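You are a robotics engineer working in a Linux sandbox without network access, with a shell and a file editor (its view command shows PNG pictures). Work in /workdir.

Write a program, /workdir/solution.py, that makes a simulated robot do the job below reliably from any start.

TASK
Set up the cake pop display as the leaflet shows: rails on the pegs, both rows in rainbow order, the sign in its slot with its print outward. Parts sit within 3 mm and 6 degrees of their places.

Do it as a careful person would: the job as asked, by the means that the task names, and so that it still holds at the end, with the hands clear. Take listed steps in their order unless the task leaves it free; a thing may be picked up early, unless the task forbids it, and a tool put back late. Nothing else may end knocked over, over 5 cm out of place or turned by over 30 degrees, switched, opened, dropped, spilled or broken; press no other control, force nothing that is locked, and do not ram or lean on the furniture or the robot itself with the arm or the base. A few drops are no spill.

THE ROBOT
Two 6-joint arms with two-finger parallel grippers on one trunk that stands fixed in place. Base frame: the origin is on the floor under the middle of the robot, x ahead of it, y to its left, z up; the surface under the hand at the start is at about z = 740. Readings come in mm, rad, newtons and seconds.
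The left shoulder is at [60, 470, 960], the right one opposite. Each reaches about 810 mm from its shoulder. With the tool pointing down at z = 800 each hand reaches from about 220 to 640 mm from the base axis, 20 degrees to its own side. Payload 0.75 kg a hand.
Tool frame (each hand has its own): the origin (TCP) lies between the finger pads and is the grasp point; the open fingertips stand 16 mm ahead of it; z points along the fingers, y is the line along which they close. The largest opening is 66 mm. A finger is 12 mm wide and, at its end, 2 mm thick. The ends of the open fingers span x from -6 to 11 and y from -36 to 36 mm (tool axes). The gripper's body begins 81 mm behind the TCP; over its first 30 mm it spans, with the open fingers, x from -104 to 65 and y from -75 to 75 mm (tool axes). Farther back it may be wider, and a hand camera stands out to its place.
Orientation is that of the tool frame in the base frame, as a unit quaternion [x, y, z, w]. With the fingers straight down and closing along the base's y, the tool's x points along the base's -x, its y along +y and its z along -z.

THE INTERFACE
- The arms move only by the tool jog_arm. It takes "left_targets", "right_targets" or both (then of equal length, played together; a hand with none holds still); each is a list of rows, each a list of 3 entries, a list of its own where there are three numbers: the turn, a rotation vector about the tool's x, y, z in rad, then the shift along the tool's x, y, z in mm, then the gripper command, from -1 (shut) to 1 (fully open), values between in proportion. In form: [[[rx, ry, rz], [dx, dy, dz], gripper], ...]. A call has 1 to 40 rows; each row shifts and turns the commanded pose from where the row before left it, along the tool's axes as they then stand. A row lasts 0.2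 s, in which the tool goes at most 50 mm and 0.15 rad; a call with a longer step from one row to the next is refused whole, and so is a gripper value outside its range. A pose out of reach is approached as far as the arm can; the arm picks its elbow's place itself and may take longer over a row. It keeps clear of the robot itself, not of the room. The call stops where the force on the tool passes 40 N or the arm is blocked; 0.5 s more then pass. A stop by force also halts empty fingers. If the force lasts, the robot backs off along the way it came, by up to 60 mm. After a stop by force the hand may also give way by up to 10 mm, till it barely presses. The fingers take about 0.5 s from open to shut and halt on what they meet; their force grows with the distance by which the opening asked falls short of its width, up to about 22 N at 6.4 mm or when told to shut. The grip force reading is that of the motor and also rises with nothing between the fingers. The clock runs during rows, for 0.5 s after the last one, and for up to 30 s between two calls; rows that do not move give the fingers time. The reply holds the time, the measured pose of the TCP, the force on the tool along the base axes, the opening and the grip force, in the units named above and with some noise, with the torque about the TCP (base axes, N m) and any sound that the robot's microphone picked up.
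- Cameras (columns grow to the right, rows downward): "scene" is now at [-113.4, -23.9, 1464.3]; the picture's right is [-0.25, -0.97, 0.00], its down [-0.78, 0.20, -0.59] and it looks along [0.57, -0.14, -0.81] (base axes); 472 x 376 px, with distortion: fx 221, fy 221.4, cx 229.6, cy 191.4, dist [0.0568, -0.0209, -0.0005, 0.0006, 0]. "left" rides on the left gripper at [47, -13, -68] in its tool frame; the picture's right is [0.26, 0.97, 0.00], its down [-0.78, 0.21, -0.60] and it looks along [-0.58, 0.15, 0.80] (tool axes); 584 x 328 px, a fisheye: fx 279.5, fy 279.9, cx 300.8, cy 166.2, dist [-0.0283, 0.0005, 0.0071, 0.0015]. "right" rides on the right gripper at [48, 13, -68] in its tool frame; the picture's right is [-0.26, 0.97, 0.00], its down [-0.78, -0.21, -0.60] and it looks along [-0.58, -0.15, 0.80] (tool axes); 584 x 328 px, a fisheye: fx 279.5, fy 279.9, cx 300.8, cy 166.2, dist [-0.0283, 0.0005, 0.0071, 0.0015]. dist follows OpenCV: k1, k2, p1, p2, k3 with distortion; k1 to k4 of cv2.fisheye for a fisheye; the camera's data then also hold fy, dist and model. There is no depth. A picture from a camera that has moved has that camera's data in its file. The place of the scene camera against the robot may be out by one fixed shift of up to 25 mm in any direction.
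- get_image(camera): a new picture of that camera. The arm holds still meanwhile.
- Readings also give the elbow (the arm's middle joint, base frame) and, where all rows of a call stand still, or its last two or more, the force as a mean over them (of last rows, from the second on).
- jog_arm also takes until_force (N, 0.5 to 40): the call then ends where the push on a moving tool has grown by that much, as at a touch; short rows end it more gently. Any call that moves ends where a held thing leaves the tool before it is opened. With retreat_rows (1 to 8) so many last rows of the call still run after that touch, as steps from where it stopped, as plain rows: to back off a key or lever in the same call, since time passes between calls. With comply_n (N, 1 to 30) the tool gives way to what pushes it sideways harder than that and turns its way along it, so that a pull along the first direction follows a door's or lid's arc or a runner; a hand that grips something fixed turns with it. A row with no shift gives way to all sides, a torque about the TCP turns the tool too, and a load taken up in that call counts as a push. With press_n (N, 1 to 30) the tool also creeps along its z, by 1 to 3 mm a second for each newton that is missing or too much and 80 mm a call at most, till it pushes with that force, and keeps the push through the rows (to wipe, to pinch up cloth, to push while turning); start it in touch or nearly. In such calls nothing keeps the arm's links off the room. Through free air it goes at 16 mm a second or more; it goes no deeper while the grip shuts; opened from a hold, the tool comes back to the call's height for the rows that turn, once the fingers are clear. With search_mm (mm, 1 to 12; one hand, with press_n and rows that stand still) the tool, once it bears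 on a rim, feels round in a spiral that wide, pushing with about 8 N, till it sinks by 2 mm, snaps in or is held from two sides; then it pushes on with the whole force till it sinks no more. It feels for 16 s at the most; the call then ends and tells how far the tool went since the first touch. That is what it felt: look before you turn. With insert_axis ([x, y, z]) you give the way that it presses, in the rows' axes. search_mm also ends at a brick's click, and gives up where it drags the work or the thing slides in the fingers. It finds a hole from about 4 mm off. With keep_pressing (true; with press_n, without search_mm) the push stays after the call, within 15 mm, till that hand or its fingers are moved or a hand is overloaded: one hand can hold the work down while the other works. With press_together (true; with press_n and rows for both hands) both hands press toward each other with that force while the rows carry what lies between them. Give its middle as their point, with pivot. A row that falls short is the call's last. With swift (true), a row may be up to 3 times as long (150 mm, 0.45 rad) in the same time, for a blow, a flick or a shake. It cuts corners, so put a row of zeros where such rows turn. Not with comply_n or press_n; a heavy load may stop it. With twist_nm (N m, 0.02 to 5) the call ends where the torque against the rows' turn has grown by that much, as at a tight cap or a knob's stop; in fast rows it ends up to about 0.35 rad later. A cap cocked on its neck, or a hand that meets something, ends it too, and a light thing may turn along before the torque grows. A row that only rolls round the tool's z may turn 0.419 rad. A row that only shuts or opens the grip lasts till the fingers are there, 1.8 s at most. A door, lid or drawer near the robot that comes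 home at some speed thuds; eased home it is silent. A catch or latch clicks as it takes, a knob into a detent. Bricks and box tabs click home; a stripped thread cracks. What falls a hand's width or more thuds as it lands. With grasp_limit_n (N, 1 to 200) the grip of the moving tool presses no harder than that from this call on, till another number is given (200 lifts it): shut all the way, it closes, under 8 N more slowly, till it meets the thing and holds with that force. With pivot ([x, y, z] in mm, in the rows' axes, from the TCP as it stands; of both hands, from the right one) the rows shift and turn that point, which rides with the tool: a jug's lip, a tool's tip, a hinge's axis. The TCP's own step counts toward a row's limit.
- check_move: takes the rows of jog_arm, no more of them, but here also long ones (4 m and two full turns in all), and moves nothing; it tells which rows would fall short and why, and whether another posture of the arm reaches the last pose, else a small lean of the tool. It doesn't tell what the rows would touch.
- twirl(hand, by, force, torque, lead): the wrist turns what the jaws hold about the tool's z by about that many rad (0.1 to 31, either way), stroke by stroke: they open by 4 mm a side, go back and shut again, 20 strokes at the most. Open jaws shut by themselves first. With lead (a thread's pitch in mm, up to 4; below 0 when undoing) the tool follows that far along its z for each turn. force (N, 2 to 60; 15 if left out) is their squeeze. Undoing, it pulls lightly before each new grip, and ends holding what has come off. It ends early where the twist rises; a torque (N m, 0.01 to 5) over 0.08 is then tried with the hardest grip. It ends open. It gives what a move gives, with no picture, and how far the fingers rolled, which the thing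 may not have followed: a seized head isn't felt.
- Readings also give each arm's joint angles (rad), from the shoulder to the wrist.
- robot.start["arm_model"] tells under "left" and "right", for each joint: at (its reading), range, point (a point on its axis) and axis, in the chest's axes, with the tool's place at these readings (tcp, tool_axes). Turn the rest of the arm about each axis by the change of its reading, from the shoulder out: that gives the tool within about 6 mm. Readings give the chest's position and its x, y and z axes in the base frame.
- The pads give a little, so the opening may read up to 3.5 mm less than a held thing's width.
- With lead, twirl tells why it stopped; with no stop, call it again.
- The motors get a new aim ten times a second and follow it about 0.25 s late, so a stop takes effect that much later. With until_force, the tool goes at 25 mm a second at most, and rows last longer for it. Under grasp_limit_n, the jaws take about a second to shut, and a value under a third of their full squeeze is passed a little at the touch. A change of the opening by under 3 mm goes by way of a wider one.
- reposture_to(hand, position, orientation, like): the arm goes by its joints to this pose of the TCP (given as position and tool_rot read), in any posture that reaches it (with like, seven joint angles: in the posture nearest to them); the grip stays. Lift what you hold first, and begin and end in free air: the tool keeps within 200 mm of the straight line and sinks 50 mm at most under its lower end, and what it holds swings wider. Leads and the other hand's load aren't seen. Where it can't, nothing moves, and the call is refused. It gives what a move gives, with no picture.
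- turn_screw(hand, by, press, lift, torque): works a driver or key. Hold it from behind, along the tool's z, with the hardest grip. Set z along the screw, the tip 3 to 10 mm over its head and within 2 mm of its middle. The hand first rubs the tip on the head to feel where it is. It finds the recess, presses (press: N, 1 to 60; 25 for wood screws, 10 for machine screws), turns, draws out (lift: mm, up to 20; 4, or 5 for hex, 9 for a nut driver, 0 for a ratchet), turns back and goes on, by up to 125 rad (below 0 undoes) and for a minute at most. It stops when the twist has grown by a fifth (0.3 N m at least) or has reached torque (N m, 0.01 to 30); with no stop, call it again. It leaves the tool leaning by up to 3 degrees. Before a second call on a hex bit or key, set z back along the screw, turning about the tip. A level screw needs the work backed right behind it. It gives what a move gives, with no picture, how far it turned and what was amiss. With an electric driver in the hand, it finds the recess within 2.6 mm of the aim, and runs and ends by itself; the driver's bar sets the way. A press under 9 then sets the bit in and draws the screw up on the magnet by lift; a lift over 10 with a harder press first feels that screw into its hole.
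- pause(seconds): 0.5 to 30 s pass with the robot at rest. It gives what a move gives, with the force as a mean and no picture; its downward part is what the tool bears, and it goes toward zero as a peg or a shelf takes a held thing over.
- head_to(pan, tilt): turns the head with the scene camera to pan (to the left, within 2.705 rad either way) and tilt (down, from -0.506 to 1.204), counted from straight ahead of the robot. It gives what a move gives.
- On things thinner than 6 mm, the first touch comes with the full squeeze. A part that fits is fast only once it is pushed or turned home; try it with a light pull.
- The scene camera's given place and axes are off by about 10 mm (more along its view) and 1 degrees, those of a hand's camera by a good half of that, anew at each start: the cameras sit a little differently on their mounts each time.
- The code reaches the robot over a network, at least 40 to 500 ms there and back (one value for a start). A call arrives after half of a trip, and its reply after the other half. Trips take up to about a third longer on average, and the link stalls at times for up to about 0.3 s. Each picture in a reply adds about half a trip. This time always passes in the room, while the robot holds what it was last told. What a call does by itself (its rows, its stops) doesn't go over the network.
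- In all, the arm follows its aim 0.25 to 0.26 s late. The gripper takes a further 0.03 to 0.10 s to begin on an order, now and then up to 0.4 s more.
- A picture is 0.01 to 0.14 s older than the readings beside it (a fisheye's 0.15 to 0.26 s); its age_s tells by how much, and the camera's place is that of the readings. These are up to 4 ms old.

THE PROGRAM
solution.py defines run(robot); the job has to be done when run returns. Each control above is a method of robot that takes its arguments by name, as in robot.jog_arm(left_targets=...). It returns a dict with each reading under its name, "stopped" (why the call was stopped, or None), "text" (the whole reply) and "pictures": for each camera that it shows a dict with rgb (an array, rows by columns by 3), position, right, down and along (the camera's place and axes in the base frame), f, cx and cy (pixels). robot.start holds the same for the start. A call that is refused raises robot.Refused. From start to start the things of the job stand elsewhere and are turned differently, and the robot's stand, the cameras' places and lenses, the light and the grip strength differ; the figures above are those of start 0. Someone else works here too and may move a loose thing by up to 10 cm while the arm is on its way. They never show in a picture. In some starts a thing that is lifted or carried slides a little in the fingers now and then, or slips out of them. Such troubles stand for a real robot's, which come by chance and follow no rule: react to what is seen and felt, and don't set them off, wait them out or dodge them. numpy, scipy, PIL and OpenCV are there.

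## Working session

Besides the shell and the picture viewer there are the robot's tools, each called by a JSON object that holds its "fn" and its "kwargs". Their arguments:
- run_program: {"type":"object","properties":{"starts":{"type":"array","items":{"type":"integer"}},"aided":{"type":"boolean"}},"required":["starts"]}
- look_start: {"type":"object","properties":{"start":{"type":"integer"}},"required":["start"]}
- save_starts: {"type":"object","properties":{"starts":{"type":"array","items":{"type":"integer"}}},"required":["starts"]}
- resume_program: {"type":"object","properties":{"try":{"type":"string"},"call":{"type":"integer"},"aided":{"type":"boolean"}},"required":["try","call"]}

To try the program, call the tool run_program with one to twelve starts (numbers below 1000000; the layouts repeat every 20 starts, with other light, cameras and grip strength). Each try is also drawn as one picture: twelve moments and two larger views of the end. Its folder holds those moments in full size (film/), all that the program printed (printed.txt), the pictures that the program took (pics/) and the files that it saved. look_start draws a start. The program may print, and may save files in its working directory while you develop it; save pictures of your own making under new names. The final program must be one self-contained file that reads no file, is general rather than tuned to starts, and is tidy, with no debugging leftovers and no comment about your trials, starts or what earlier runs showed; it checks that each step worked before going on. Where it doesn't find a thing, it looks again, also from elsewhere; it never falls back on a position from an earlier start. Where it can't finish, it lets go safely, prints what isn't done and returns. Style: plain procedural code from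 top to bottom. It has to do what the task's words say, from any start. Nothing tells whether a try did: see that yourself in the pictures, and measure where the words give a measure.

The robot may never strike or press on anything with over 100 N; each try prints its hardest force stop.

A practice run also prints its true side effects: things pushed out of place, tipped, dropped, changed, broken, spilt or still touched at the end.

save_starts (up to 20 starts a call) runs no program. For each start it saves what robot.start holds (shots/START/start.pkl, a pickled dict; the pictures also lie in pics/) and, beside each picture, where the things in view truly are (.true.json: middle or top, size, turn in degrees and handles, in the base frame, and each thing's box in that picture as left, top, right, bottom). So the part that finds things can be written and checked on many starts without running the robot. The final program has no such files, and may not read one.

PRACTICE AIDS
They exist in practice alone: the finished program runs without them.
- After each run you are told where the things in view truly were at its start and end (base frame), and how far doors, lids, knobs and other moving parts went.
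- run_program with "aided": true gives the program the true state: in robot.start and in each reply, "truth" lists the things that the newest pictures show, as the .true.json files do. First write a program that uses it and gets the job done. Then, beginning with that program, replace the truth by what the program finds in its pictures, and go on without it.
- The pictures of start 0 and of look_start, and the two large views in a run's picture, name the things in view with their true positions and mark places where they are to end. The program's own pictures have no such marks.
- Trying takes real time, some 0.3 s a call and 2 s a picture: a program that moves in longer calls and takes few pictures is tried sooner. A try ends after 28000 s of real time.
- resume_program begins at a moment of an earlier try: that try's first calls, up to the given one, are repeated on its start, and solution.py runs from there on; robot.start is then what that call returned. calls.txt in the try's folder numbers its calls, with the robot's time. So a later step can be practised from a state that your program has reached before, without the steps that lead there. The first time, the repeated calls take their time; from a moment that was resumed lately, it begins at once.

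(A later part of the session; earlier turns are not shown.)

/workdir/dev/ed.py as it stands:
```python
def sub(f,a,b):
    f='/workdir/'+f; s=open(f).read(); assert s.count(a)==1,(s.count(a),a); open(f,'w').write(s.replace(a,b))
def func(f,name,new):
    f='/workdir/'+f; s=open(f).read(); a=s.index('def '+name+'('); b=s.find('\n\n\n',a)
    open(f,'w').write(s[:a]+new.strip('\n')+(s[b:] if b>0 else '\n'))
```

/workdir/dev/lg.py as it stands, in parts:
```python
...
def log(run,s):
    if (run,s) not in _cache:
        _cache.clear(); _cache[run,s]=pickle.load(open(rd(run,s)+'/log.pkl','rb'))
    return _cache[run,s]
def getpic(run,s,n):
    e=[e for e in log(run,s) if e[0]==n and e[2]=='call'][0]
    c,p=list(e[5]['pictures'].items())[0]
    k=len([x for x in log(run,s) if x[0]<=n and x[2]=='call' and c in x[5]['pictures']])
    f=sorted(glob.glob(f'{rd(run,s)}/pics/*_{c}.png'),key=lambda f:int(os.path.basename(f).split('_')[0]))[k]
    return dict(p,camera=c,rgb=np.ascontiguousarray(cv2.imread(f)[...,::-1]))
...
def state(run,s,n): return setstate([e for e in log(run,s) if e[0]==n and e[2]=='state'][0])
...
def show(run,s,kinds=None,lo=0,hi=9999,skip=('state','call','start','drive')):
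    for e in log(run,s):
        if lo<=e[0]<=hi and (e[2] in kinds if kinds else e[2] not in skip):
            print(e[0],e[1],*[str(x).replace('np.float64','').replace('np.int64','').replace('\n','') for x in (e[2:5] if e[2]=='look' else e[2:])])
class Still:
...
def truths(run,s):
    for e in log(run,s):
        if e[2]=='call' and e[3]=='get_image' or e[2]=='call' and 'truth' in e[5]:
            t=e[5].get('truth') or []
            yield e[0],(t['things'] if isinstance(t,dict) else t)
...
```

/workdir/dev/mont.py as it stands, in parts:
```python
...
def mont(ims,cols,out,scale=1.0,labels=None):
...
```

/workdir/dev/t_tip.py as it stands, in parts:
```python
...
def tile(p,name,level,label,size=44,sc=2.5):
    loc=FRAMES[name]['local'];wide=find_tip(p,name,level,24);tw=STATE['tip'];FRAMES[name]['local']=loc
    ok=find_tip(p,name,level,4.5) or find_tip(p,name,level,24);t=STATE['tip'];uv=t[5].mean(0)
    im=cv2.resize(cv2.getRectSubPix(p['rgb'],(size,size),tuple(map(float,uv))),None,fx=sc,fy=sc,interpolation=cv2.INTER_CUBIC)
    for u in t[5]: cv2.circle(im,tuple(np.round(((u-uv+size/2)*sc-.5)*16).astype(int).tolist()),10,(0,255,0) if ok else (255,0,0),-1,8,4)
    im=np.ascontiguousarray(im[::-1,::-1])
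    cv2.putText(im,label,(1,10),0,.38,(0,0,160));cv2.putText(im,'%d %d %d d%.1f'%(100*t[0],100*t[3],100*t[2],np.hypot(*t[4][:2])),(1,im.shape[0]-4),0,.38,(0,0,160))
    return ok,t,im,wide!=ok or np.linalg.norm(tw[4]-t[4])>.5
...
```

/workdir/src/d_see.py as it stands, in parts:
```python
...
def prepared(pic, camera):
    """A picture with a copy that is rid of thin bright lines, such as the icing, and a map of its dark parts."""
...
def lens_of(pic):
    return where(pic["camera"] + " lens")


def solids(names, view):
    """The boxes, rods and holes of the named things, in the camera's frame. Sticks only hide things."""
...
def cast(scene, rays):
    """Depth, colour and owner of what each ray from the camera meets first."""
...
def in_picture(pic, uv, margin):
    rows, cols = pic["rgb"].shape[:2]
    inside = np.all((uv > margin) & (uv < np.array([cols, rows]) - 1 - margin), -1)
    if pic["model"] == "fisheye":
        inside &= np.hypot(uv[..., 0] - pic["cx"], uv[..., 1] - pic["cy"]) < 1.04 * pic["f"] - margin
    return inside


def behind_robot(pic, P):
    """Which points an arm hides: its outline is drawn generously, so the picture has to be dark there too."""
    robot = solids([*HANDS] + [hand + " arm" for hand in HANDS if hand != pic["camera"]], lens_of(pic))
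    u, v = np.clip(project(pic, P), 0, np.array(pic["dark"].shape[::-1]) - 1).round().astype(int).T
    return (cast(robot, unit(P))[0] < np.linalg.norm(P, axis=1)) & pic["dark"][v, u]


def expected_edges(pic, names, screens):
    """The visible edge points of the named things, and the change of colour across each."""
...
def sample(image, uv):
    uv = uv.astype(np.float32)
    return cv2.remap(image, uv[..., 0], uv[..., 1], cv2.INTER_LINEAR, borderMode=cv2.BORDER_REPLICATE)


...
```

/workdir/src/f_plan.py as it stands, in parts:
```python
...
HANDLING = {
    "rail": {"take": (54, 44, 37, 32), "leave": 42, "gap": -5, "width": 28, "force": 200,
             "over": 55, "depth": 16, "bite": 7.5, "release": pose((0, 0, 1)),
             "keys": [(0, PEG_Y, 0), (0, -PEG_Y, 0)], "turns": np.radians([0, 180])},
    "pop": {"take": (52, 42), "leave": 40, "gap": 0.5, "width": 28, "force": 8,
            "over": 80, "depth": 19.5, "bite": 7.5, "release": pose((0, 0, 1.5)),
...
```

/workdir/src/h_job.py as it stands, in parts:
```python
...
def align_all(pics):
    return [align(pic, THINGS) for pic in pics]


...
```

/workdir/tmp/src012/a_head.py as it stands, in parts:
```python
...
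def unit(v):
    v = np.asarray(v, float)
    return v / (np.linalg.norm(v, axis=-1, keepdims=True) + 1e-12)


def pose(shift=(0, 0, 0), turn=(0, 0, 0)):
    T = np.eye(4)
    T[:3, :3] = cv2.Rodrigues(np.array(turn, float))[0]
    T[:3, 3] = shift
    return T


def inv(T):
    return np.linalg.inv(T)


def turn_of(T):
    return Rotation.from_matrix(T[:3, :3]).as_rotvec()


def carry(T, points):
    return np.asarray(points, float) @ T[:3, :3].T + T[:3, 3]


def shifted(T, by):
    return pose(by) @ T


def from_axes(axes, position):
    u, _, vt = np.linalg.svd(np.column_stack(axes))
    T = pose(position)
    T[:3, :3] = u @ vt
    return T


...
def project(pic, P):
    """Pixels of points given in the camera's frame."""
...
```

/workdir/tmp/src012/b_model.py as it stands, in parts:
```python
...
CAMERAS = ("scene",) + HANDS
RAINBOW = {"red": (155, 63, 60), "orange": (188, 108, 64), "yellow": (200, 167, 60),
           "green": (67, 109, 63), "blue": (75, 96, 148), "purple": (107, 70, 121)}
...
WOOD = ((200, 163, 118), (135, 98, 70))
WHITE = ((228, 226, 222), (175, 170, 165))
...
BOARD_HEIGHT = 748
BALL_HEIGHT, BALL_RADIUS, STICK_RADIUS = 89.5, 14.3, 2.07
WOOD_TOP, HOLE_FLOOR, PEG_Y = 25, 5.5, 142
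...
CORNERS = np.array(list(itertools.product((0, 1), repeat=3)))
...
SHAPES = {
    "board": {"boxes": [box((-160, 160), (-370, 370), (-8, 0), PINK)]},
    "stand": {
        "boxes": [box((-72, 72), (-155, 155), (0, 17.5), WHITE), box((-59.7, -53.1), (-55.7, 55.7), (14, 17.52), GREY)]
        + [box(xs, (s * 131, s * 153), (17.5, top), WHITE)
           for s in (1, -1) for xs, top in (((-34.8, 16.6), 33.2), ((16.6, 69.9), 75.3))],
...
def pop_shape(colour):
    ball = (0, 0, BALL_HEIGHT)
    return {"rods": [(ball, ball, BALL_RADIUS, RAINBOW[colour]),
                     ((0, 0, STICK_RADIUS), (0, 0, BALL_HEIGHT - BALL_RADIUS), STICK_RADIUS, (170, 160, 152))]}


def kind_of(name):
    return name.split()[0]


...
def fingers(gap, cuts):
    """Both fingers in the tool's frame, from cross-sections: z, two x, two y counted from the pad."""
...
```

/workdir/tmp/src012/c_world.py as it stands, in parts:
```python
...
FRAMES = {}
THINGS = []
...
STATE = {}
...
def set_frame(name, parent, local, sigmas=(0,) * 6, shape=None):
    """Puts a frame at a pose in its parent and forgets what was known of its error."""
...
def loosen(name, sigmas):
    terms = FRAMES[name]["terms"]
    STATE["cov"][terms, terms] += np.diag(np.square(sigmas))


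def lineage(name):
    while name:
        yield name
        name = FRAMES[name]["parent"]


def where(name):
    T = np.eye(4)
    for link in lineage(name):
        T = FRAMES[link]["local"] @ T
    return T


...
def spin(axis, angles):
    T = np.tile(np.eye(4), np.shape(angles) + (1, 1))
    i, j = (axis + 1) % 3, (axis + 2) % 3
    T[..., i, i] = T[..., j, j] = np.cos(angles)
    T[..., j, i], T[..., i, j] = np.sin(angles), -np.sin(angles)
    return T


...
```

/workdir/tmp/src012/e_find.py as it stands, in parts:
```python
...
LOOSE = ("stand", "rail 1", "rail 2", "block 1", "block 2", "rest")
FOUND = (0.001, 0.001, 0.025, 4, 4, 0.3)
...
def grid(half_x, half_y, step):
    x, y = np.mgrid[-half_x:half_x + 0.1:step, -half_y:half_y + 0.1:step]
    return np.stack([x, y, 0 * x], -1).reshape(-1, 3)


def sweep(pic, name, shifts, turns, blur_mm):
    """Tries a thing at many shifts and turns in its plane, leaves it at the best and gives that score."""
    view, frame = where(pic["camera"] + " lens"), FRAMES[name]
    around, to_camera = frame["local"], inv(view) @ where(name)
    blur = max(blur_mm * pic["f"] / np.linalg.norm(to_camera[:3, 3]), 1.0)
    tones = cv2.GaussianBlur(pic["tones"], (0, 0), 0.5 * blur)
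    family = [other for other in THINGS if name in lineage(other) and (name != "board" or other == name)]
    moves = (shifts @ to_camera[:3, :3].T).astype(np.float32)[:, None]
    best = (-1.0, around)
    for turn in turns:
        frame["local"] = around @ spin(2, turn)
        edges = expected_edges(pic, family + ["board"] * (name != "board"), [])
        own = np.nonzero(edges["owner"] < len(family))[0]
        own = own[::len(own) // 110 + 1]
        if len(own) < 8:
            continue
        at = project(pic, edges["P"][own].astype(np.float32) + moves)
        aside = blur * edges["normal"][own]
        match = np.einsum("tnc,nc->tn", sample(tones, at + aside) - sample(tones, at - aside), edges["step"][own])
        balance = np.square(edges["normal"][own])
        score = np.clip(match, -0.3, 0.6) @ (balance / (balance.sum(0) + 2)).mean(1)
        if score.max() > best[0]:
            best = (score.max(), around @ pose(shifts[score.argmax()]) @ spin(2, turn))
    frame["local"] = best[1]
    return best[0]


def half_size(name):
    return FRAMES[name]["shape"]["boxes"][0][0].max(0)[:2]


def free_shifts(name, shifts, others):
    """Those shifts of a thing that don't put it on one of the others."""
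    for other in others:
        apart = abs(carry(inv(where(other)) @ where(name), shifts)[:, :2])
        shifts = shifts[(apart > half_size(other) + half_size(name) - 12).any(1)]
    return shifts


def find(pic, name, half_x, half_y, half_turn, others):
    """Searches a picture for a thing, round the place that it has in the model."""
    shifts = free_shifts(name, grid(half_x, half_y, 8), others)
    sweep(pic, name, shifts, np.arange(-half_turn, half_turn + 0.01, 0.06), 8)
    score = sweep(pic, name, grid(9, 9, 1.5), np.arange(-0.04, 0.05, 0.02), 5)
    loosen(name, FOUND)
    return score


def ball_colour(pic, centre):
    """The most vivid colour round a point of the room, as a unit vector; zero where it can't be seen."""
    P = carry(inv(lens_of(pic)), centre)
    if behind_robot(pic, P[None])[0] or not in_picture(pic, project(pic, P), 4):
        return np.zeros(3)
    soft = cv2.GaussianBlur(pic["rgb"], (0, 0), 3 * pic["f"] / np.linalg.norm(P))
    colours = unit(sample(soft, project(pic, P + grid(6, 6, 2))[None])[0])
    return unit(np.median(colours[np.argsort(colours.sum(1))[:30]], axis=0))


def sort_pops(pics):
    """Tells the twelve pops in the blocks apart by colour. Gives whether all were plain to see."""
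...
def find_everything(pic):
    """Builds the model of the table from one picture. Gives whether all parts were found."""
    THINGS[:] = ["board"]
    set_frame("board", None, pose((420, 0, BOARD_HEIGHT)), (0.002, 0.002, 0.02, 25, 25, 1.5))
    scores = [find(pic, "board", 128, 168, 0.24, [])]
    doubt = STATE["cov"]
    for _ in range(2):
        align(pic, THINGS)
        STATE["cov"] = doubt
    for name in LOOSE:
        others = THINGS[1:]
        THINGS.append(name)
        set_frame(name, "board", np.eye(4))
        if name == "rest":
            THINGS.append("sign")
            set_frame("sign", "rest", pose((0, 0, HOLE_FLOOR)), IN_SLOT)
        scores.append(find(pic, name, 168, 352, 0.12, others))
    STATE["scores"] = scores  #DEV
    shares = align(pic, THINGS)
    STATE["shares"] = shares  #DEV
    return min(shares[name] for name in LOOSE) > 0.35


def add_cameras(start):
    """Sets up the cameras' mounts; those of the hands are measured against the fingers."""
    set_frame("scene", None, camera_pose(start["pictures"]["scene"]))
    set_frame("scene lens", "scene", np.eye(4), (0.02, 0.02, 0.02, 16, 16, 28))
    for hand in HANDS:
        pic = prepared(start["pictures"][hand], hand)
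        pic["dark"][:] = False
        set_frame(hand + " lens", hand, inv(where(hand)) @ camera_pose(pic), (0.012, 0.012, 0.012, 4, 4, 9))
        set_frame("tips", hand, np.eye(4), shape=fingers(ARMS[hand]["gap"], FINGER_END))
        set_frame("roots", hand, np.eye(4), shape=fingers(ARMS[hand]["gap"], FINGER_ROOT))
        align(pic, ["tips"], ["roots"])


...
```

View /workdir/tmp/m.png

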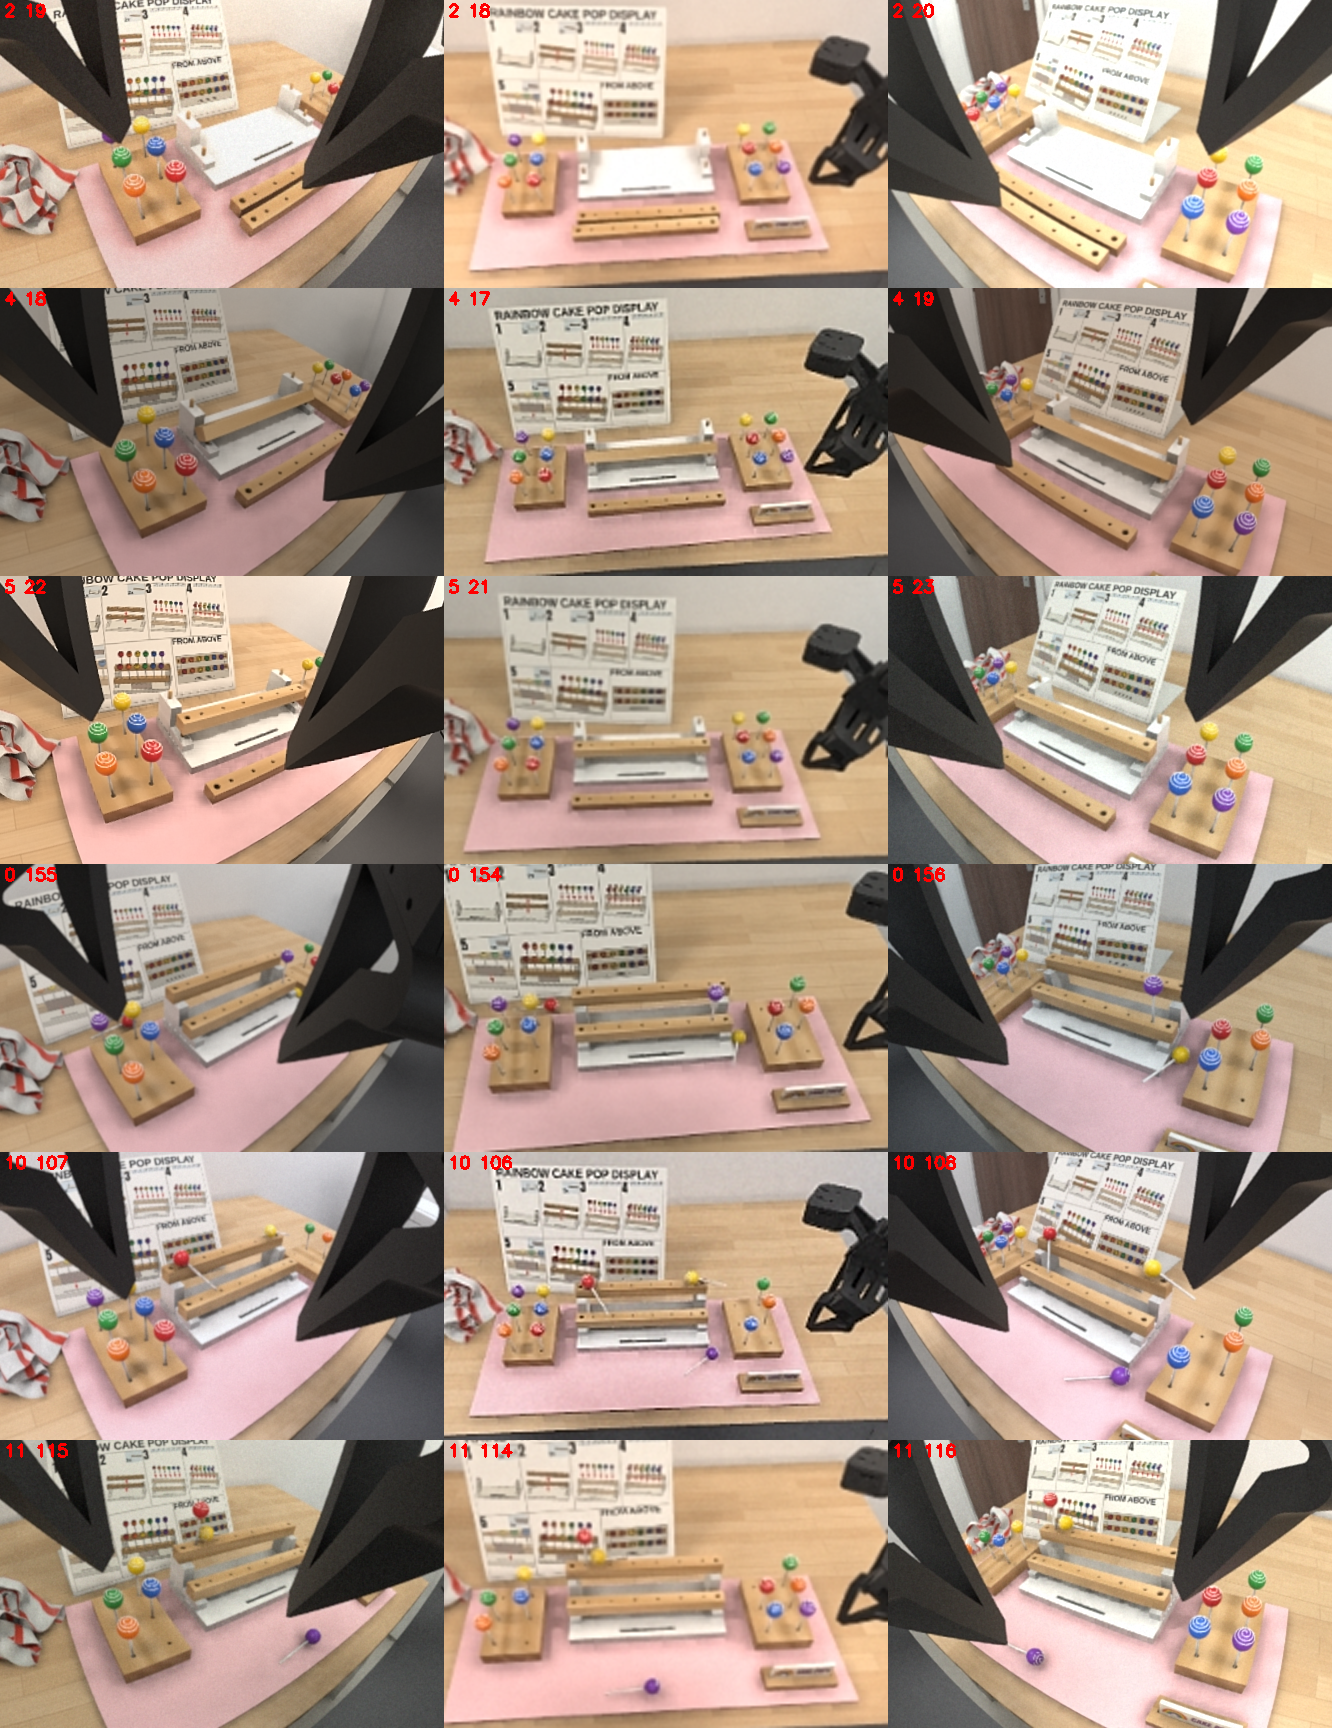

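```bash
cd /workdir/dev; cat > e.py <<'E'
from ed import *
F='src/e_find.py'
func(F,'sweep','''
def fit_scores(pic, name, shifts, blur_mm):
    """How well a thing's edges would match a picture at each of many shifts."""
    to_camera = inv(lens_of(pic)) @ where(name)
    blur = max(blur_mm * pic["f"] / np.linalg.norm(to_camera[:3, 3]), 1.0)
    tones = cv2.GaussianBlur(pic["tones"], (0, 0), 0.5 * blur)
    family = [other for other in THINGS if name in lineage(other) and (name != "board" or other == name)]
    edges = expected_edges(pic, family + ["board"] * (name != "board"), [])
    own = np.nonzero(edges["owner"] < len(family))[0]
    own = own[::len(own) // 110 + 1]
    if len(own) < 8:
        return np.zeros(len(shifts))
    at = project(pic, (edges["P"][own] + (shifts @ to_camera[:3, :3].T)[:, None]).astype(np.float32))
    aside = blur * edges["normal"][own]
    match = np.einsum("tnc,nc->tn", sample(tones, at + aside) - sample(tones, at - aside), edges["step"][own])
    balance = np.square(edges["normal"][own])
    return np.clip(match, -0.3, 0.6) @ (balance / (balance.sum(0) + 2)).mean(1)


def sweep(pics, name, shifts, turns, blur_mm):
    """Tries a thing at many shifts and turns, and leaves it at the best."""
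    frame = FRAMES[name]
    around, best = frame["local"], (-np.inf, None)
    for turn in turns:
        frame["local"] = around @ turn
        scores = sum(fit_scores(pic, name, shifts @ turn[:3, :3], blur_mm) for pic in pics)
        if scores.max() > best[0]:
            best = (scores.max(), around @ pose(shifts[scores.argmax()]) @ turn)
    frame["local"] = best[1]
''')
func(F,'half_size','''
def extent(name):
    """Half the depth, half the width and the height of a thing's body."""
    return FRAMES[name]["shape"]["boxes"][0][0].max(0)
''')
func(F,'free_shifts','''
def free_shifts(name, shifts, others):
    """Those shifts of a thing that don't put it into one of the others."""
    for other in others:
        apart = abs(carry(inv(where(other)) @ where(name), shifts))
        shifts = shifts[(apart > extent(other) + extent(name) * (1, 1, 0) - (12, 12, 6)).any(1)]
    return shifts
''')
func(F,'find','''
def find(pic, name, half_x, half_y, half_turn, others):
    """Searches a picture for a thing, round the place that it has in the model."""
    shifts = free_shifts(name, grid(half_x, half_y, 8), others)
    sweep([pic], name, shifts, spin(2, np.arange(-half_turn, half_turn + 0.01, 0.06)), 8)
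    sweep([pic], name, grid(9, 9, 1.5), spin(2, np.arange(-0.04, 0.05, 0.02)), 5)
    loosen(name, FOUND)


def find_fallen(pics, name):
    """Searches the space round the place where a rail or the sign left the fingers."""
    last = FRAMES[name]["local"]
    set_frame(name, "board", pose(last[:3, 3] * (1, 1, 0)) @ spin(2, np.arctan2(last[1, 0], last[0, 0])))
    shifts = np.vstack([grid(96, 48, 8) + (0, 0, z) for z in range(0, 97, 8)])
    shifts = free_shifts(name, shifts, [other for other in LOOSE if other in THINGS and other != name])
    sweep(pics, name, shifts, [pose(turn=(tilt, 0, turn)) for tilt, turn, _ in grid(1, 3, 1) * 0.08], 8)
    shifts = np.vstack([grid(8, 8, 2) + (0, 0, z) for z in range(-8, 9, 2)])
    sweep(pics, name, shifts, [pose(turn=(tilt, 0, turn)) for tilt, turn, _ in grid(2, 2, 1) * 0.025], 4)
    loosen(name, (0.02, 0.15, 0.02, 3, 3, 3))
''')
sub(F,'scores = [find(pic, "board", 128, 168, 0.24, [])]','find(pic, "board", 128, 168, 0.24, [])')
sub(F,'''scores.append(find(pic, name, 168, 352, 0.12, others))
    STATE["scores"] = scores  #DEV''','find(pic, name, 168, 352, 0.12, others)')
E
python e.py; cat >> lg.py <<'E'
def surveys(run,s): return [e[0] for e in log(run,s) if e[2]=='survey']
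def survey_pics(run,s,n):
    state(run,s,n)
    pics=[prepared(getpic(run,s,n+k),c) for k,c in enumerate(CAMERAS)]
    align_all(pics)
    for name in FRAMES:
        if kind_of(name) in HANDLING and name not in THINGS: FRAMES[name]['shape']=pop_shape(name.split()[1]) if kind_of(name)=='pop' else SHAPES[kind_of(name)]
    return pics
E
cat > t_fall.py <<'E'
exec(open('lg.py').read())
for run,s in [(13,s) for s in (1,2,3,4,5,6,8,9)]+[(12,43)]:
    pics=survey_pics(run,s,surveys(run,s)[-1])
    name=[n for n in ('rail 1','rail 2') if n not in THINGS][0]
    d=[e[4] for e in log(run,s) if e[2]=='drop']
    set_frame(name,'board',inv(where('board'))@shifted(d[-1] if d else pose((300,-50,790)),(25,5,0)));THINGS.append(name)
    t=time.process_time();find_fallen(pics,name);t=time.process_time()-t
    a=carry(where(name),(0,0,13));sh=align_all(pics)
    print(s,name,a.round(),carry(where(name),(0,0,13)).round(),turn_of(where(name)),[round(x[name],2) for x in sh],(inv(where('stand'))@where(name))[:3,3],'t %.1f'%t)
E
python t_fall.py 2>&1 | sed 's/np.float64//g'
```

```text
1 rail 2 [459. -21. 808.] [461. -21. 808.] [-0.03  0.02 -0.03] [(0.39), (0.68), (0.49)] [-26.9    4.71  47.45] t 5.8
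2 rail 2 [364. -35. 777.] [364. -35. 777.] [-0.05 -0.14 -0.01] [(0.39), (0.77), (0.19)] [-130.5     4.42   16.1 ] t 4.2
3 rail 2 [482. -48. 791.] [483. -48. 791.] [ 0.05 -0.    0.09] [(0.68), (0.67), (0.6)] [-9.94  3.67 30.69] t 3.7
4 rail 2 [467. -53. 815.] [467. -54. 815.] [ 0.06 -0.11  0.09] [(0.45), (0.16), (0.19)] [-30.1   -1.35  54.62] t 4.3
5 rail 2 [481. -38. 809.] [480. -38. 810.] [-0.02  0.01 -0.02] [(0.83), (0.79), (0.75)] [-12.98  -6.1   49.06] t 3.6
6 rail 2 [492. -36. 785.] [493. -36. 788.] [ 0.05 -0.01  0.03] [(0.68), (0.68), (0.36)] [-6.18  2.23 26.99] t 3.3
8 rail 1 [548. -43. 825.] [548. -44. 827.] [0.03 0.02 0.05] [(0.38), (0.73), (0.24)] [57.44 -3.37 65.62] t 2.9
9 rail 2 [479. -27. 791.] [480. -27. 793.] [ 0.04 -0.01  0.04] [(0.71), (0.72), (0.68)] [-10.46   3.63  31.64] t 3.7
43 rail 2 [301. -57. 758.] [302. -57. 760.] [ 0.01 -0.02  0.05] [(0.91), (0.91), (0.94)] [-191.11    1.73   -0.94] t 4.1
```

```bash
cd /workdir/dev; cp ../tmp/src012/e_find.py ../src/e_find.py; cat > e.py <<'E'
from ed import *
F='src/e_find.py'
sub(F,'scores = [find(pic, "board", 128, 168, 0.24, [])]','find(pic, "board", 128, 168, 0.24, [])')
sub(F,'''scores.append(find(pic, name, 168, 352, 0.12, others))
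    STATE["scores"] = scores  #DEV''','find(pic, name, 168, 352, 0.12, others)')
sub(F,'''    frame["local"] = best[1]
    return best[0]
''','''    frame["local"] = best[1]
''')
sub(F,', leaves it at the best and gives that score.',', and leaves it at the best.')
sub(F,'''    view, frame = where(pic["camera"] + " lens"), FRAMES[name]
    around, to_camera = frame["local"], inv(view) @ where(name)''','''    frame = FRAMES[name]
    around, to_camera = frame["local"], inv(lens_of(pic)) @ where(name)''')
sub(F,'''    score = sweep(pic, name, grid(9, 9, 1.5), np.arange(-0.04, 0.05, 0.02), 5)
    loosen(name, FOUND)
    return score
''','''    sweep(pic, name, grid(9, 9, 1.5), np.arange(-0.04, 0.05, 0.02), 5)
    loosen(name, FOUND)
''')
sub(F,'def add_cameras(','''def traces(pic, colours):
    """Maps of where a picture looks more like each colour than like the model, and the model's depth."""
    pixels = np.stack(np.indices(pic["dark"].shape)[::-1], -1).reshape(-1, 2)
    rays = np.tile([0.0, 0.0, 1.0], (len(pixels), 1))
    for _ in range(20):
        rays[:, :2] += (pixels - project(pic, rays)) / pic["f"]
    depth, drawn, _ = cast(solids(THINGS, lens_of(pic)), unit(rays))
    hues = unit(pic["soft"] + 1).reshape(-1, 3)
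    usual, unlike = {}, np.zeros(len(hues))
    for colour in np.unique(drawn[::23], axis=0):
        own = (drawn == colour).all(1)
        usual[tuple(colour)] = np.median(hues[own], axis=0)
        unlike[own] = np.linalg.norm(hues[own] - usual[tuple(colour)], axis=1)
    lit = in_picture(pic, pixels, 1) & ~behind_robot(pic, unit(rays) * depth[:, None])
    maps = [lit * np.clip((unlike - np.linalg.norm(hues - usual.get(colour, unit(colour)), axis=1)) / 0.08, -1, 1)
            for colour in colours]
    return np.column_stack(maps + [depth]).reshape(*pic["dark"].shape, -1)


def best_fit(pics, maps, start, spans, points, layers):
    """The pose, within some turns and shifts of the first, at which points of a part lie most on its traces."""
    rng = np.random.default_rng(0)
    tries = rng.uniform(-1, 1, (30000, 6))
    for spread in (0.3, 0.25, 0.2, 0.15, 0.12, 0.09, 0.07, 0.05, 0.03, 0.02, 0.01):
        turns, shifts = np.hsplit(np.clip(tries, -1, 1) * spans, 2)
        moved = points @ Rotation.from_rotvec(-turns).as_matrix() + shifts[:, None]
        score = -0.1 * np.maximum(-carry(inv(where("board")) @ start, moved)[..., 2].min(1) - 4, 0)
        for pic, seen in zip(pics, maps):
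            P = carry(inv(lens_of(pic)) @ start, moved)
            u, v = np.moveaxis(np.clip(project(pic, P), 0, np.array(seen.shape[1::-1]) - 1).round().astype(int), -1, 0)
            score += (seen[v, u, layers] * (np.linalg.norm(P, axis=2) < seen[v, u, -1] + 3)).mean(1)
        best = tries[np.argsort(-score)[:60]]
        noise = rng.normal(size=(4000, 6)) * rng.uniform(0, 1, (4000, 6)) ** 2 * spread * (4, 4, 4, 1, 1, 1)
        tries = np.vstack([best, best[rng.integers(60, size=4000)] + noise])
    STATE["fit"] = score.max()  #DEV
    return start @ pose(shifts[score.argmax()], turns[score.argmax()]), score.max()


def find_fallen(pics, name):
    """Gives the likeliest pose of a rail or a pop that has left the fingers, and how plain it is."""
    last = where(name)
    start = pose((*last[:2, 3], BOARD_HEIGHT + 60))
    if kind_of(name) == "rail":
        points = np.array(list(itertools.product((-12, 12), (-152, 152, *range(-148, 149, 37)), (-10.5, 10.5))))
        maps = [traces(pic, WOOD[:1]) for pic in pics]
        start = start @ spin(2, np.arctan2(last[1, 0], last[0, 0]))
        middle, score = best_fit(pics, maps, start, (0.25, 0.8, 0.35, 110, 70, 60), points, 0)
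        return middle @ pose((0, 0, -WOOD_TOP / 2)), score
    maps = [traces(pic, (RAINBOW[name.split()[1]], WHITE[0])) for pic in pics]
    ball, score = best_fit(pics, maps, shifted(start, (0, 0, 30)), (0, 0, 0, 260, 260, 90), 13 * CORNERS - 6.5, 0)
    stick = np.outer(range(24, 88, 4), (0, 0, -1))
    ball, _ = best_fit(pics, maps, ball, (2.2, 2.2, 0, 2, 2, 2), stick, 1)
    return ball @ pose((0, 0, -BALL_HEIGHT)), score


def add_cameras(''')
E
python e.py; cat > t_fall.py <<'E'
exec(open('lg.py').read())
for run,s in [(13,s) for s in (1,2,3,4,5,6,8,9)]+[(12,43)]:
    pics=survey_pics(run,s,surveys(run,s)[-1])
    name=[n for n in ('rail 1','rail 2') if n not in THINGS][0]
    d=[e[4] for e in log(run,s) if e[2]=='drop']
    set_frame(name,'board',inv(where('board'))@shifted(d[-1] if d else pose((300,-50,790)),(25,5,0)))
    t=time.process_time();T,sc=find_fallen(pics,name);t=time.process_time()-t
    set_frame(name,'board',inv(where('board'))@T,(.02,.3,.02,3,3,3));THINGS.append(name)
    a=carry(where(name),(0,0,13));sh=align_all(pics)
    print(s,name,'%.2f'%sc,a.round(),turn_of(T),carry(where(name),(0,0,13)).round(),turn_of(where(name)),[round(x[name],2) for x in sh],(inv(where('stand'))@where(name))[:3,3],'t %.1f'%t)
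E
cat > t_fall2.py <<'E'
exec(open('lg.py').read())
for run,s in [(13,s) for s in (0,7,10,11)]:
  for d,n in zip([e for e in log(run,s) if e[2]=='drop'],surveys(run,s)):
    n=[k for k in surveys(run,s) if k>d[0]][0]
    if not [e for e in log(run,s) if e[0]==n+2]: continue
    pics=survey_pics(run,s,n);name=d[3]
    set_frame(name,'board',inv(where('board'))@shifted(d[4],(25,5,0)))
    t=time.process_time();T,sc=find_fallen(pics,name);t=time.process_time()-t
    a=carry(T,(0,0,52));tr=[x for k,L in truths(run,s) if n<=k<=n+2 for x in L if name.split()[1] in x['name']]
    x=min(tr,key=lambda x:np.linalg.norm(a-x['centre']))
    print(s,name,'%.2f %.2f'%(sc,STATE['fit']),carry(T,(0,0,89.5)).round(),T[:3,2],a.round(),x['centre'],'t %.1f'%t)
E
python t_fall.py 2>&1 | sed 's/np.float64//g' > ../tmp/o1 & python t_fall2.py; wait; cat ../tmp/o1
```

```text
0 pop yellow 1 2.59 0.63 [ 469. -222.  770.] [ 0.25 -0.93 -0.27] [ 460. -187.  780.] [435.0, -211.0, 766.0] t 2.8
0 pop purple 2 2.92 1.19 [ 491. -168.  871.] [ 0.79  0.36 -0.5 ] [ 461. -181.  890.] [482.0, -165.0, 838.0] t 2.6
0 pop red 1 2.00 0.16 [597. 174. 756.] [-0.99 -0.16 -0.  ] [634. 180. 756.] [595.0, 203.0, 749.0] t 2.8
7 pop yellow 2 3.00 0.03 [527.  -5. 917.] [ 0.07 -0.99 -0.14] [525.  32. 922.] [532.0, -10.0, 881.0] t 2.6
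7 pop purple 2 2.23 1.26 [ 482. -143.  867.] [ 0.75  0.2  -0.63] [ 454. -150.  891.] [475.0, -145.0, 839.0] t 2.6
10 pop yellow 2 2.06 0.53 [ 551. -151.  853.] [ 0.67  0.66 -0.35] [ 525. -176.  866.] [536.0, -183.0, 852.0] t 2.7
10 pop purple 2 2.00 0.27 [ 390. -187.  765.] [-0.93 -0.3  -0.21] [ 425. -176.  773.] [369.0, -158.0, 757.0] t 2.7
10 pop red 1 2.28 0.85 [529.  88. 871.] [0.46 0.42 0.78] [512.  72. 842.] [510.0, 75.0, 842.0] t 2.8
11 pop yellow 1 3.00 0.14 [541.  35. 863.] [-0.61  0.57 -0.55] [564.  13. 883.] [553.0, 10.0, 849.0] t 2.7
11 pop purple 2 1.67 -0.00 [301. -52. 767.] [ 0.01 -0.96  0.27] [301. -16. 757.] [301.0, -13.0, 757.0] t 2.6
11 pop red 1 1.69 0.14 [534.  59. 919.] [-0.61  0.79  0.08] [557.  30. 916.] [535.0, 65.0, 880.0] t 2.5
1 rail 2 2.70 [478. -27. 790.] [0.03 0.8  0.04] [482. -26. 794.] [0.02 0.82 0.05] [(0.19), (0.38), (0.39)] [-15.02   0.47  38.02] t 3.3
2 rail 2 1.77 [334. -32. 763.] [-0.01  0.8   0.01] [333. -33. 763.] [-0.01  0.    0.02] [(0.8), (0.82), (0.94)] [-163.22    7.36    1.77] t 3.0
3 rail 2 2.71 [485. -52. 789.] [0.01 0.8  0.08] [489. -51. 792.] [0.01 0.83 0.08] [(0.48), (0.36), (0.25)] [-13.98  -0.04  36.02] t 3.1
4 rail 2 2.29 [472. -55. 823.] [0.08 0.8  0.27] [473. -56. 825.] [0.09 0.75 0.26] [(0.06), (0.34), (0.38)] [-34.11  -4.87  67.49] t 3.0
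5 rail 2 2.71 [484. -34. 807.] [0.04 0.8  0.08] [486. -34. 810.] [0.03 0.84 0.09] [(0.58), (0.31), (0.27)] [-15.89  -1.6   53.14] t 3.1
6 rail 2 2.67 [484. -37. 796.] [ 0.01  0.8  -0.01] [489. -38. 798.] [ 0.01  0.85 -0.01] [(0.54), (0.27), (0.28)] [-19.81  -0.55  41.93] t 3.2
8 rail 1 2.97 [509. -35. 855.] [-0.03  0.73 -0.07] [508. -34. 853.] [-0.03  0.68 -0.07] [(0.33), (0.4), (0.31)] [10.24  6.66 94.63] t 3.2
9 rail 2 2.67 [474. -31. 797.] [ 0.    0.8  -0.01] [479. -32. 800.] [-0.    0.86 -0.02] [(0.56), (0.29), (0.3)] [-21.56  -2.06  43.66] t 3.1
43 rail 2 2.60 [233. -17. 764.] [ 0.04 -0.39  0.04] [241. -17. 759.] [ 0.05 -0.66  0.04] [(0.15), (0.06), (0.08)] [-241.8    45.06    1.65] t 3.0
```

```bash
cd /workdir/dev; cat > a.py <<'E'
exec(open('lg.py').read())
ims=[]
for run,s,col,k in [(13,4,WOOD[0],-1),(13,8,WOOD[0],-1),(13,2,WOOD[0],-1),(13,10,WHITE[0],2)]:
    pics=survey_pics(run,s,surveys(run,s)[k])
    for p in (pics[1],pics[0],pics[2]):
        m=traces(p,[col])[...,0]
        im=np.dstack([(m*127+128)]*3).astype(np.uint8)
        im=im[::-1,::-1][:,70:514] if p['camera']!='scene' else cv2.resize(im[70:234,130:352],None,fx=2,fy=2)
        ims.append(np.ascontiguousarray(im[40:]))
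mont(ims,3,'../tmp/m.png',.8)
E
python a.py
```

```text
(no output)
```

View /workdir/tmp/m.png

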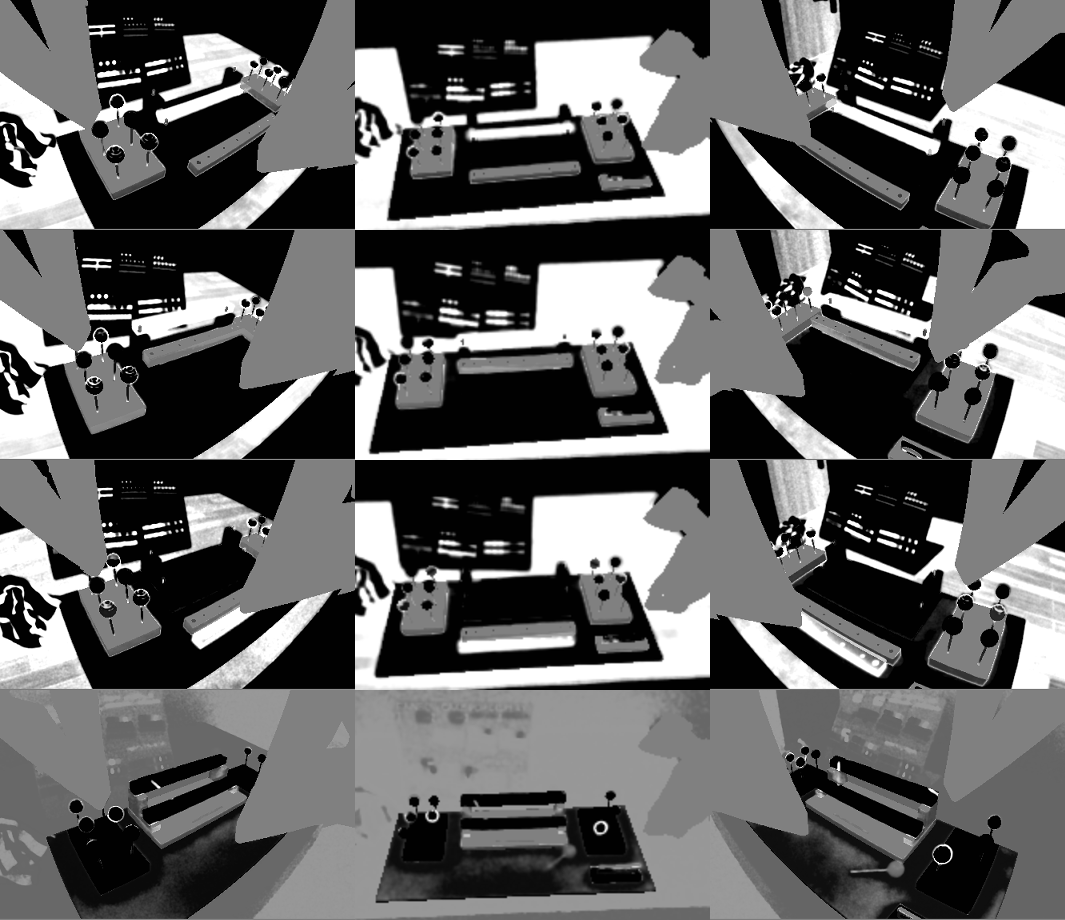

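```bash
cd /workdir/dev; cat > e.py <<'E'
from ed import *
F='src/e_find.py'
func(F,'traces','''
def traces(pic, colour):
    """A map of where a picture looks more like a colour than the model explains, and the model's depth."""
    pixels = np.stack(np.indices(pic["dark"].shape)[::-1], -1).reshape(-1, 2)
    rays = np.tile([0.0, 0.0, 1.0], (len(pixels), 1))
    for _ in range(20):
        rays[:, :2] += (pixels - project(pic, rays)) / pic["f"]
    depth, drawn, who = cast(solids(THINGS, lens_of(pic)), unit(rays))
    hues = unit(pic["soft"] + 1).reshape(-1, 3)
    shown = in_picture(pic, pixels, 1) & ~behind_robot(pic, unit(rays) * depth[:, None])
    usual, unexplained = {colour: unit(colour)}, np.zeros(len(hues))
    for tint in map(tuple, np.unique(drawn[shown][::23], axis=0)):
        own = (drawn == tint).all(1) & shown
        usual[tint] = np.median(hues[own], axis=0)
        unexplained[own] = np.linalg.norm(hues[own] - usual[tint], axis=1)
    most = np.where((who < 0) & (colour in WOOD), 0, 1)  # the table is of wood too
    trace = shown * np.clip((unexplained - np.linalg.norm(hues - usual[colour], axis=1)) / 0.08, -1, most)
    return trace.reshape(pic["dark"].shape), depth.reshape(pic["dark"].shape)
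''')
func(F,'best_fit','''
def best_fit(pics, colour, points, start, spans):
    """The pose, within some turns and shifts of the first, that puts a part's points most on traces of its colour."""
    maps = [traces(pic, colour) for pic in pics]
    rng = np.random.default_rng(0)
    tries = rng.uniform(-1, 1, (30000, 6))
    for spread in (0.3, 0.25, 0.2, 0.15, 0.12, 0.09, 0.07, 0.05, 0.03, 0.02, 0.01):
        turns, shifts = np.hsplit(np.clip(tries, -1, 1) * spans, 2)
        moved = points @ Rotation.from_rotvec(-turns).as_matrix() + shifts[:, None]
        score = 0.1 * np.minimum(carry(inv(where("board")) @ start, moved)[..., 2].min(1) + 4, 0)
        for pic, (trace, depth) in zip(pics, maps):
            P = carry(inv(lens_of(pic)) @ start, moved)
            at = pixels_of(pic, P)
            score += (trace[at] * (np.linalg.norm(P, axis=2) < depth[at] + 3)).mean(1)
        best = np.argsort(-score)[:60]
        noise = rng.normal(size=(4000, 6)) * rng.uniform(0, 1, (4000, 6)) ** 2 * spread * (4, 4, 4, 1, 1, 1)
        tries = np.vstack([tries[best], tries[rng.choice(best, 4000)] + noise])
    return start @ pose(np.median(shifts[best], axis=0), np.median(turns[best], axis=0)), score.max()


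def stick_direction(pics, ball):
    """The direction in which a thin line leaves a fallen pop's ball."""
    ways = unit(np.random.default_rng(0).normal(size=(6000, 3)))
    ways = ways[ball[2] + BALL_HEIGHT * ways[:, 2] > BOARD_HEIGHT - 12]
    score = np.zeros(len(ways))
    for pic in pics:
        line = carry(inv(lens_of(pic)), ball + ways[:, None] * np.arange(20, 88, 4)[:, None])
        aside = 5 * unit(np.cross(line[:, :1], line[:, -1:]))
        left, middle, right = (sample(pic["soft"], project(pic, line + way * aside)) for way in (-1, 0, 1))
        score += (np.clip(((middle - left) * (middle - right)).sum(2), 0, 600) ** 0.5).mean(1)
    return ways[score.argmax()]
''')
func(F,'find_fallen','''
def find_fallen(pics, name):
    """Gives the likeliest pose of a rail or a pop that has left the fingers, and in how many pictures it shows."""
    last = where(name)
    if kind_of(name) == "rail":
        points = np.array(list(itertools.product((-13, 13), (-153, 153, *range(-148, 149, 37)), (-11.5, 11.5))))
        start = pose((*last[:2, 3], BOARD_HEIGHT + 65)) @ spin(2, np.arctan2(last[1, 0], last[0, 0]))
        middle, score = best_fit(pics, WOOD[0], points, start, (0.25, 0, 0.35, 110, 70, 60))
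        return middle @ pose((0, 0, -WOOD_TOP / 2)), score
    start = pose((*last[:2, 3], BOARD_HEIGHT + 90))
    ball, score = best_fit(pics, RAINBOW[name.split()[1]], 15 * CORNERS - 7.5, start, (0, 0, 0, 260, 260, 90))
    up = -stick_direction(pics, ball[:3, 3])
    side = unit(np.cross((0, 0, 1), up))
    return from_axes([np.cross(side, up), side, up], ball[:3, 3] - BALL_HEIGHT * up), score
''')
D='src/d_see.py'
sub(D,'''    u, v = np.clip(project(pic, P), 0, np.array(pic["dark"].shape[::-1]) - 1).round().astype(int).T
    return (cast(robot, unit(P))[0] < np.linalg.norm(P, axis=1)) & pic["dark"][v, u]
''','''    return (cast(robot, unit(P))[0] < np.linalg.norm(P, axis=1)) & pic["dark"][pixels_of(pic, P)]
''')
sub(D,'def behind_robot(','''def pixels_of(pic, P):
    """The rows and the columns nearest to points given in the camera's frame."""
    uv = np.clip(project(pic, P), 0, np.array(pic["dark"].shape[::-1]) - 1).round().astype(int)
    return uv[..., 1], uv[..., 0]


def behind_robot(''')
E
python e.py; sed -i "s/'%.2f %.2f'%(sc,STATE\['fit'\])/'%.2f'%sc/" t_fall2.py; python t_fall.py 2>&1 | sed 's/np.float64//g' > ../tmp/o1 & python t_fall2.py; wait; cat ../tmp/o1
```

```text
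0 pop yellow 1 2.35 [ 469. -225.  768.] [ 0.04 -0.98 -0.19] [ 468. -188.  775.] [435.0, -211.0, 766.0] t 2.9
0 pop purple 2 2.58 [ 488. -165.  873.] [-0.22 -0.96  0.17] [ 496. -129.  866.] [482.0, -165.0, 838.0] t 2.9
0 pop red 1 1.88 [601. 168. 752.] [ 0.   -0.99  0.1 ] [601. 206. 748.] [595.0, 203.0, 749.0] t 3.2
7 pop yellow 2 2.93 [529.  -7. 916.] [-0.   -1.    0.08] [529.  30. 913.] [532.0, -10.0, 881.0] t 2.3
7 pop purple 2 2.84 [ 474. -142.  874.] [ 0.73 -0.24 -0.64] [ 447. -134.  898.] [475.0, -145.0, 839.0] t 2.8
10 pop yellow 2 2.66 [ 538. -153.  865.] [0.04 0.95 0.31] [ 537. -189.  854.] [536.0, -183.0, 852.0] t 2.4
10 pop purple 2 2.00 [ 389. -189.  767.] [ 0.81 -0.43 -0.4 ] [ 359. -173.  782.] [369.0, -158.0, 757.0] t 2.3
10 pop red 1 3.00 [535.  91. 863.] [0.67 0.51 0.54] [510.  72. 843.] [510.0, 75.0, 842.0] t 2.2
11 pop yellow 1 2.96 [542.  36. 863.] [-0.48  0.84  0.24] [560.   4. 854.] [553.0, 10.0, 849.0] t 2.2
11 pop purple 2 2.74 [302. -49. 763.] [ 0.03 -0.98  0.2 ] [301. -12. 756.] [301.0, -13.0, 757.0] t 2.3
11 pop red 1 3.00 [536.  61. 915.] [-0.37  0.84  0.41] [550.  29. 900.] [535.0, 65.0, 880.0] t 2.3
1 rail 2 2.00 [482. -28. 785.] [0.07 0.   0.05] [483. -26. 786.] [ 0.06 -0.04  0.06] [(0.71), (0.66), (0.33)] [-4.37  0.71 25.52] t 3.6
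2 rail 2 1.46 [335. -34. 762.] [-0.01 -0.    0.02] [334. -33. 761.] [-0.01 -0.03  0.02] [(0.83), (0.91), (0.94)] [-161.79    7.4     0.16] t 3.3
3 rail 2 1.89 [491. -50. 784.] [-0.06 -0.    0.01] [490. -50. 785.] [-0.05 -0.03  0.01] [(0.71), (0.21), (0.69)] [-3.16  0.06 23.98] t 3.5
4 rail 2 1.52 [502. -51. 807.] [-0.04 -0.   -0.01] [505. -51. 808.] [-0.04  0.16 -0.01] [(0.37), (0.33), (0.3)] [ 5.   -1.58 46.69] t 3.3
5 rail 2 1.97 [504. -32. 786.] [-0.07 -0.   -0.07] [504. -32. 787.] [-0.08 -0.04 -0.07] [(0.49), (0.44), (0.76)] [11.62 -0.82 26.14] t 3.0
6 rail 2 1.88 [495. -36. 785.] [-0.07  0.   -0.06] [495. -37. 786.] [-0.05 -0.03 -0.06] [(0.7), (0.26), (0.7)] [-3.29 -0.34 24.68] t 3.0
8 rail 1 0.52 [541. -42. 825.] [-0.08 -0.    0.01] [544. -41. 830.] [-0.04  0.03 -0.03] [(0.58), (0.22), (0.52)] [53.41 -1.36 68.54] t 2.9
9 rail 2 1.90 [487. -30. 784.] [-0.06  0.   -0.04] [487. -30. 786.] [-0.05 -0.04 -0.04] [(0.7), (0.14), (0.7)] [-3.19 -0.42 24.76] t 3.1
43 rail 2 1.20 [303. -56. 759.] [ 0.   -0.    0.05] [302. -57. 760.] [ 0.01 -0.03  0.05] [(0.91), (0.91), (0.94)] [-191.26    1.18   -0.54] t 3.6
```

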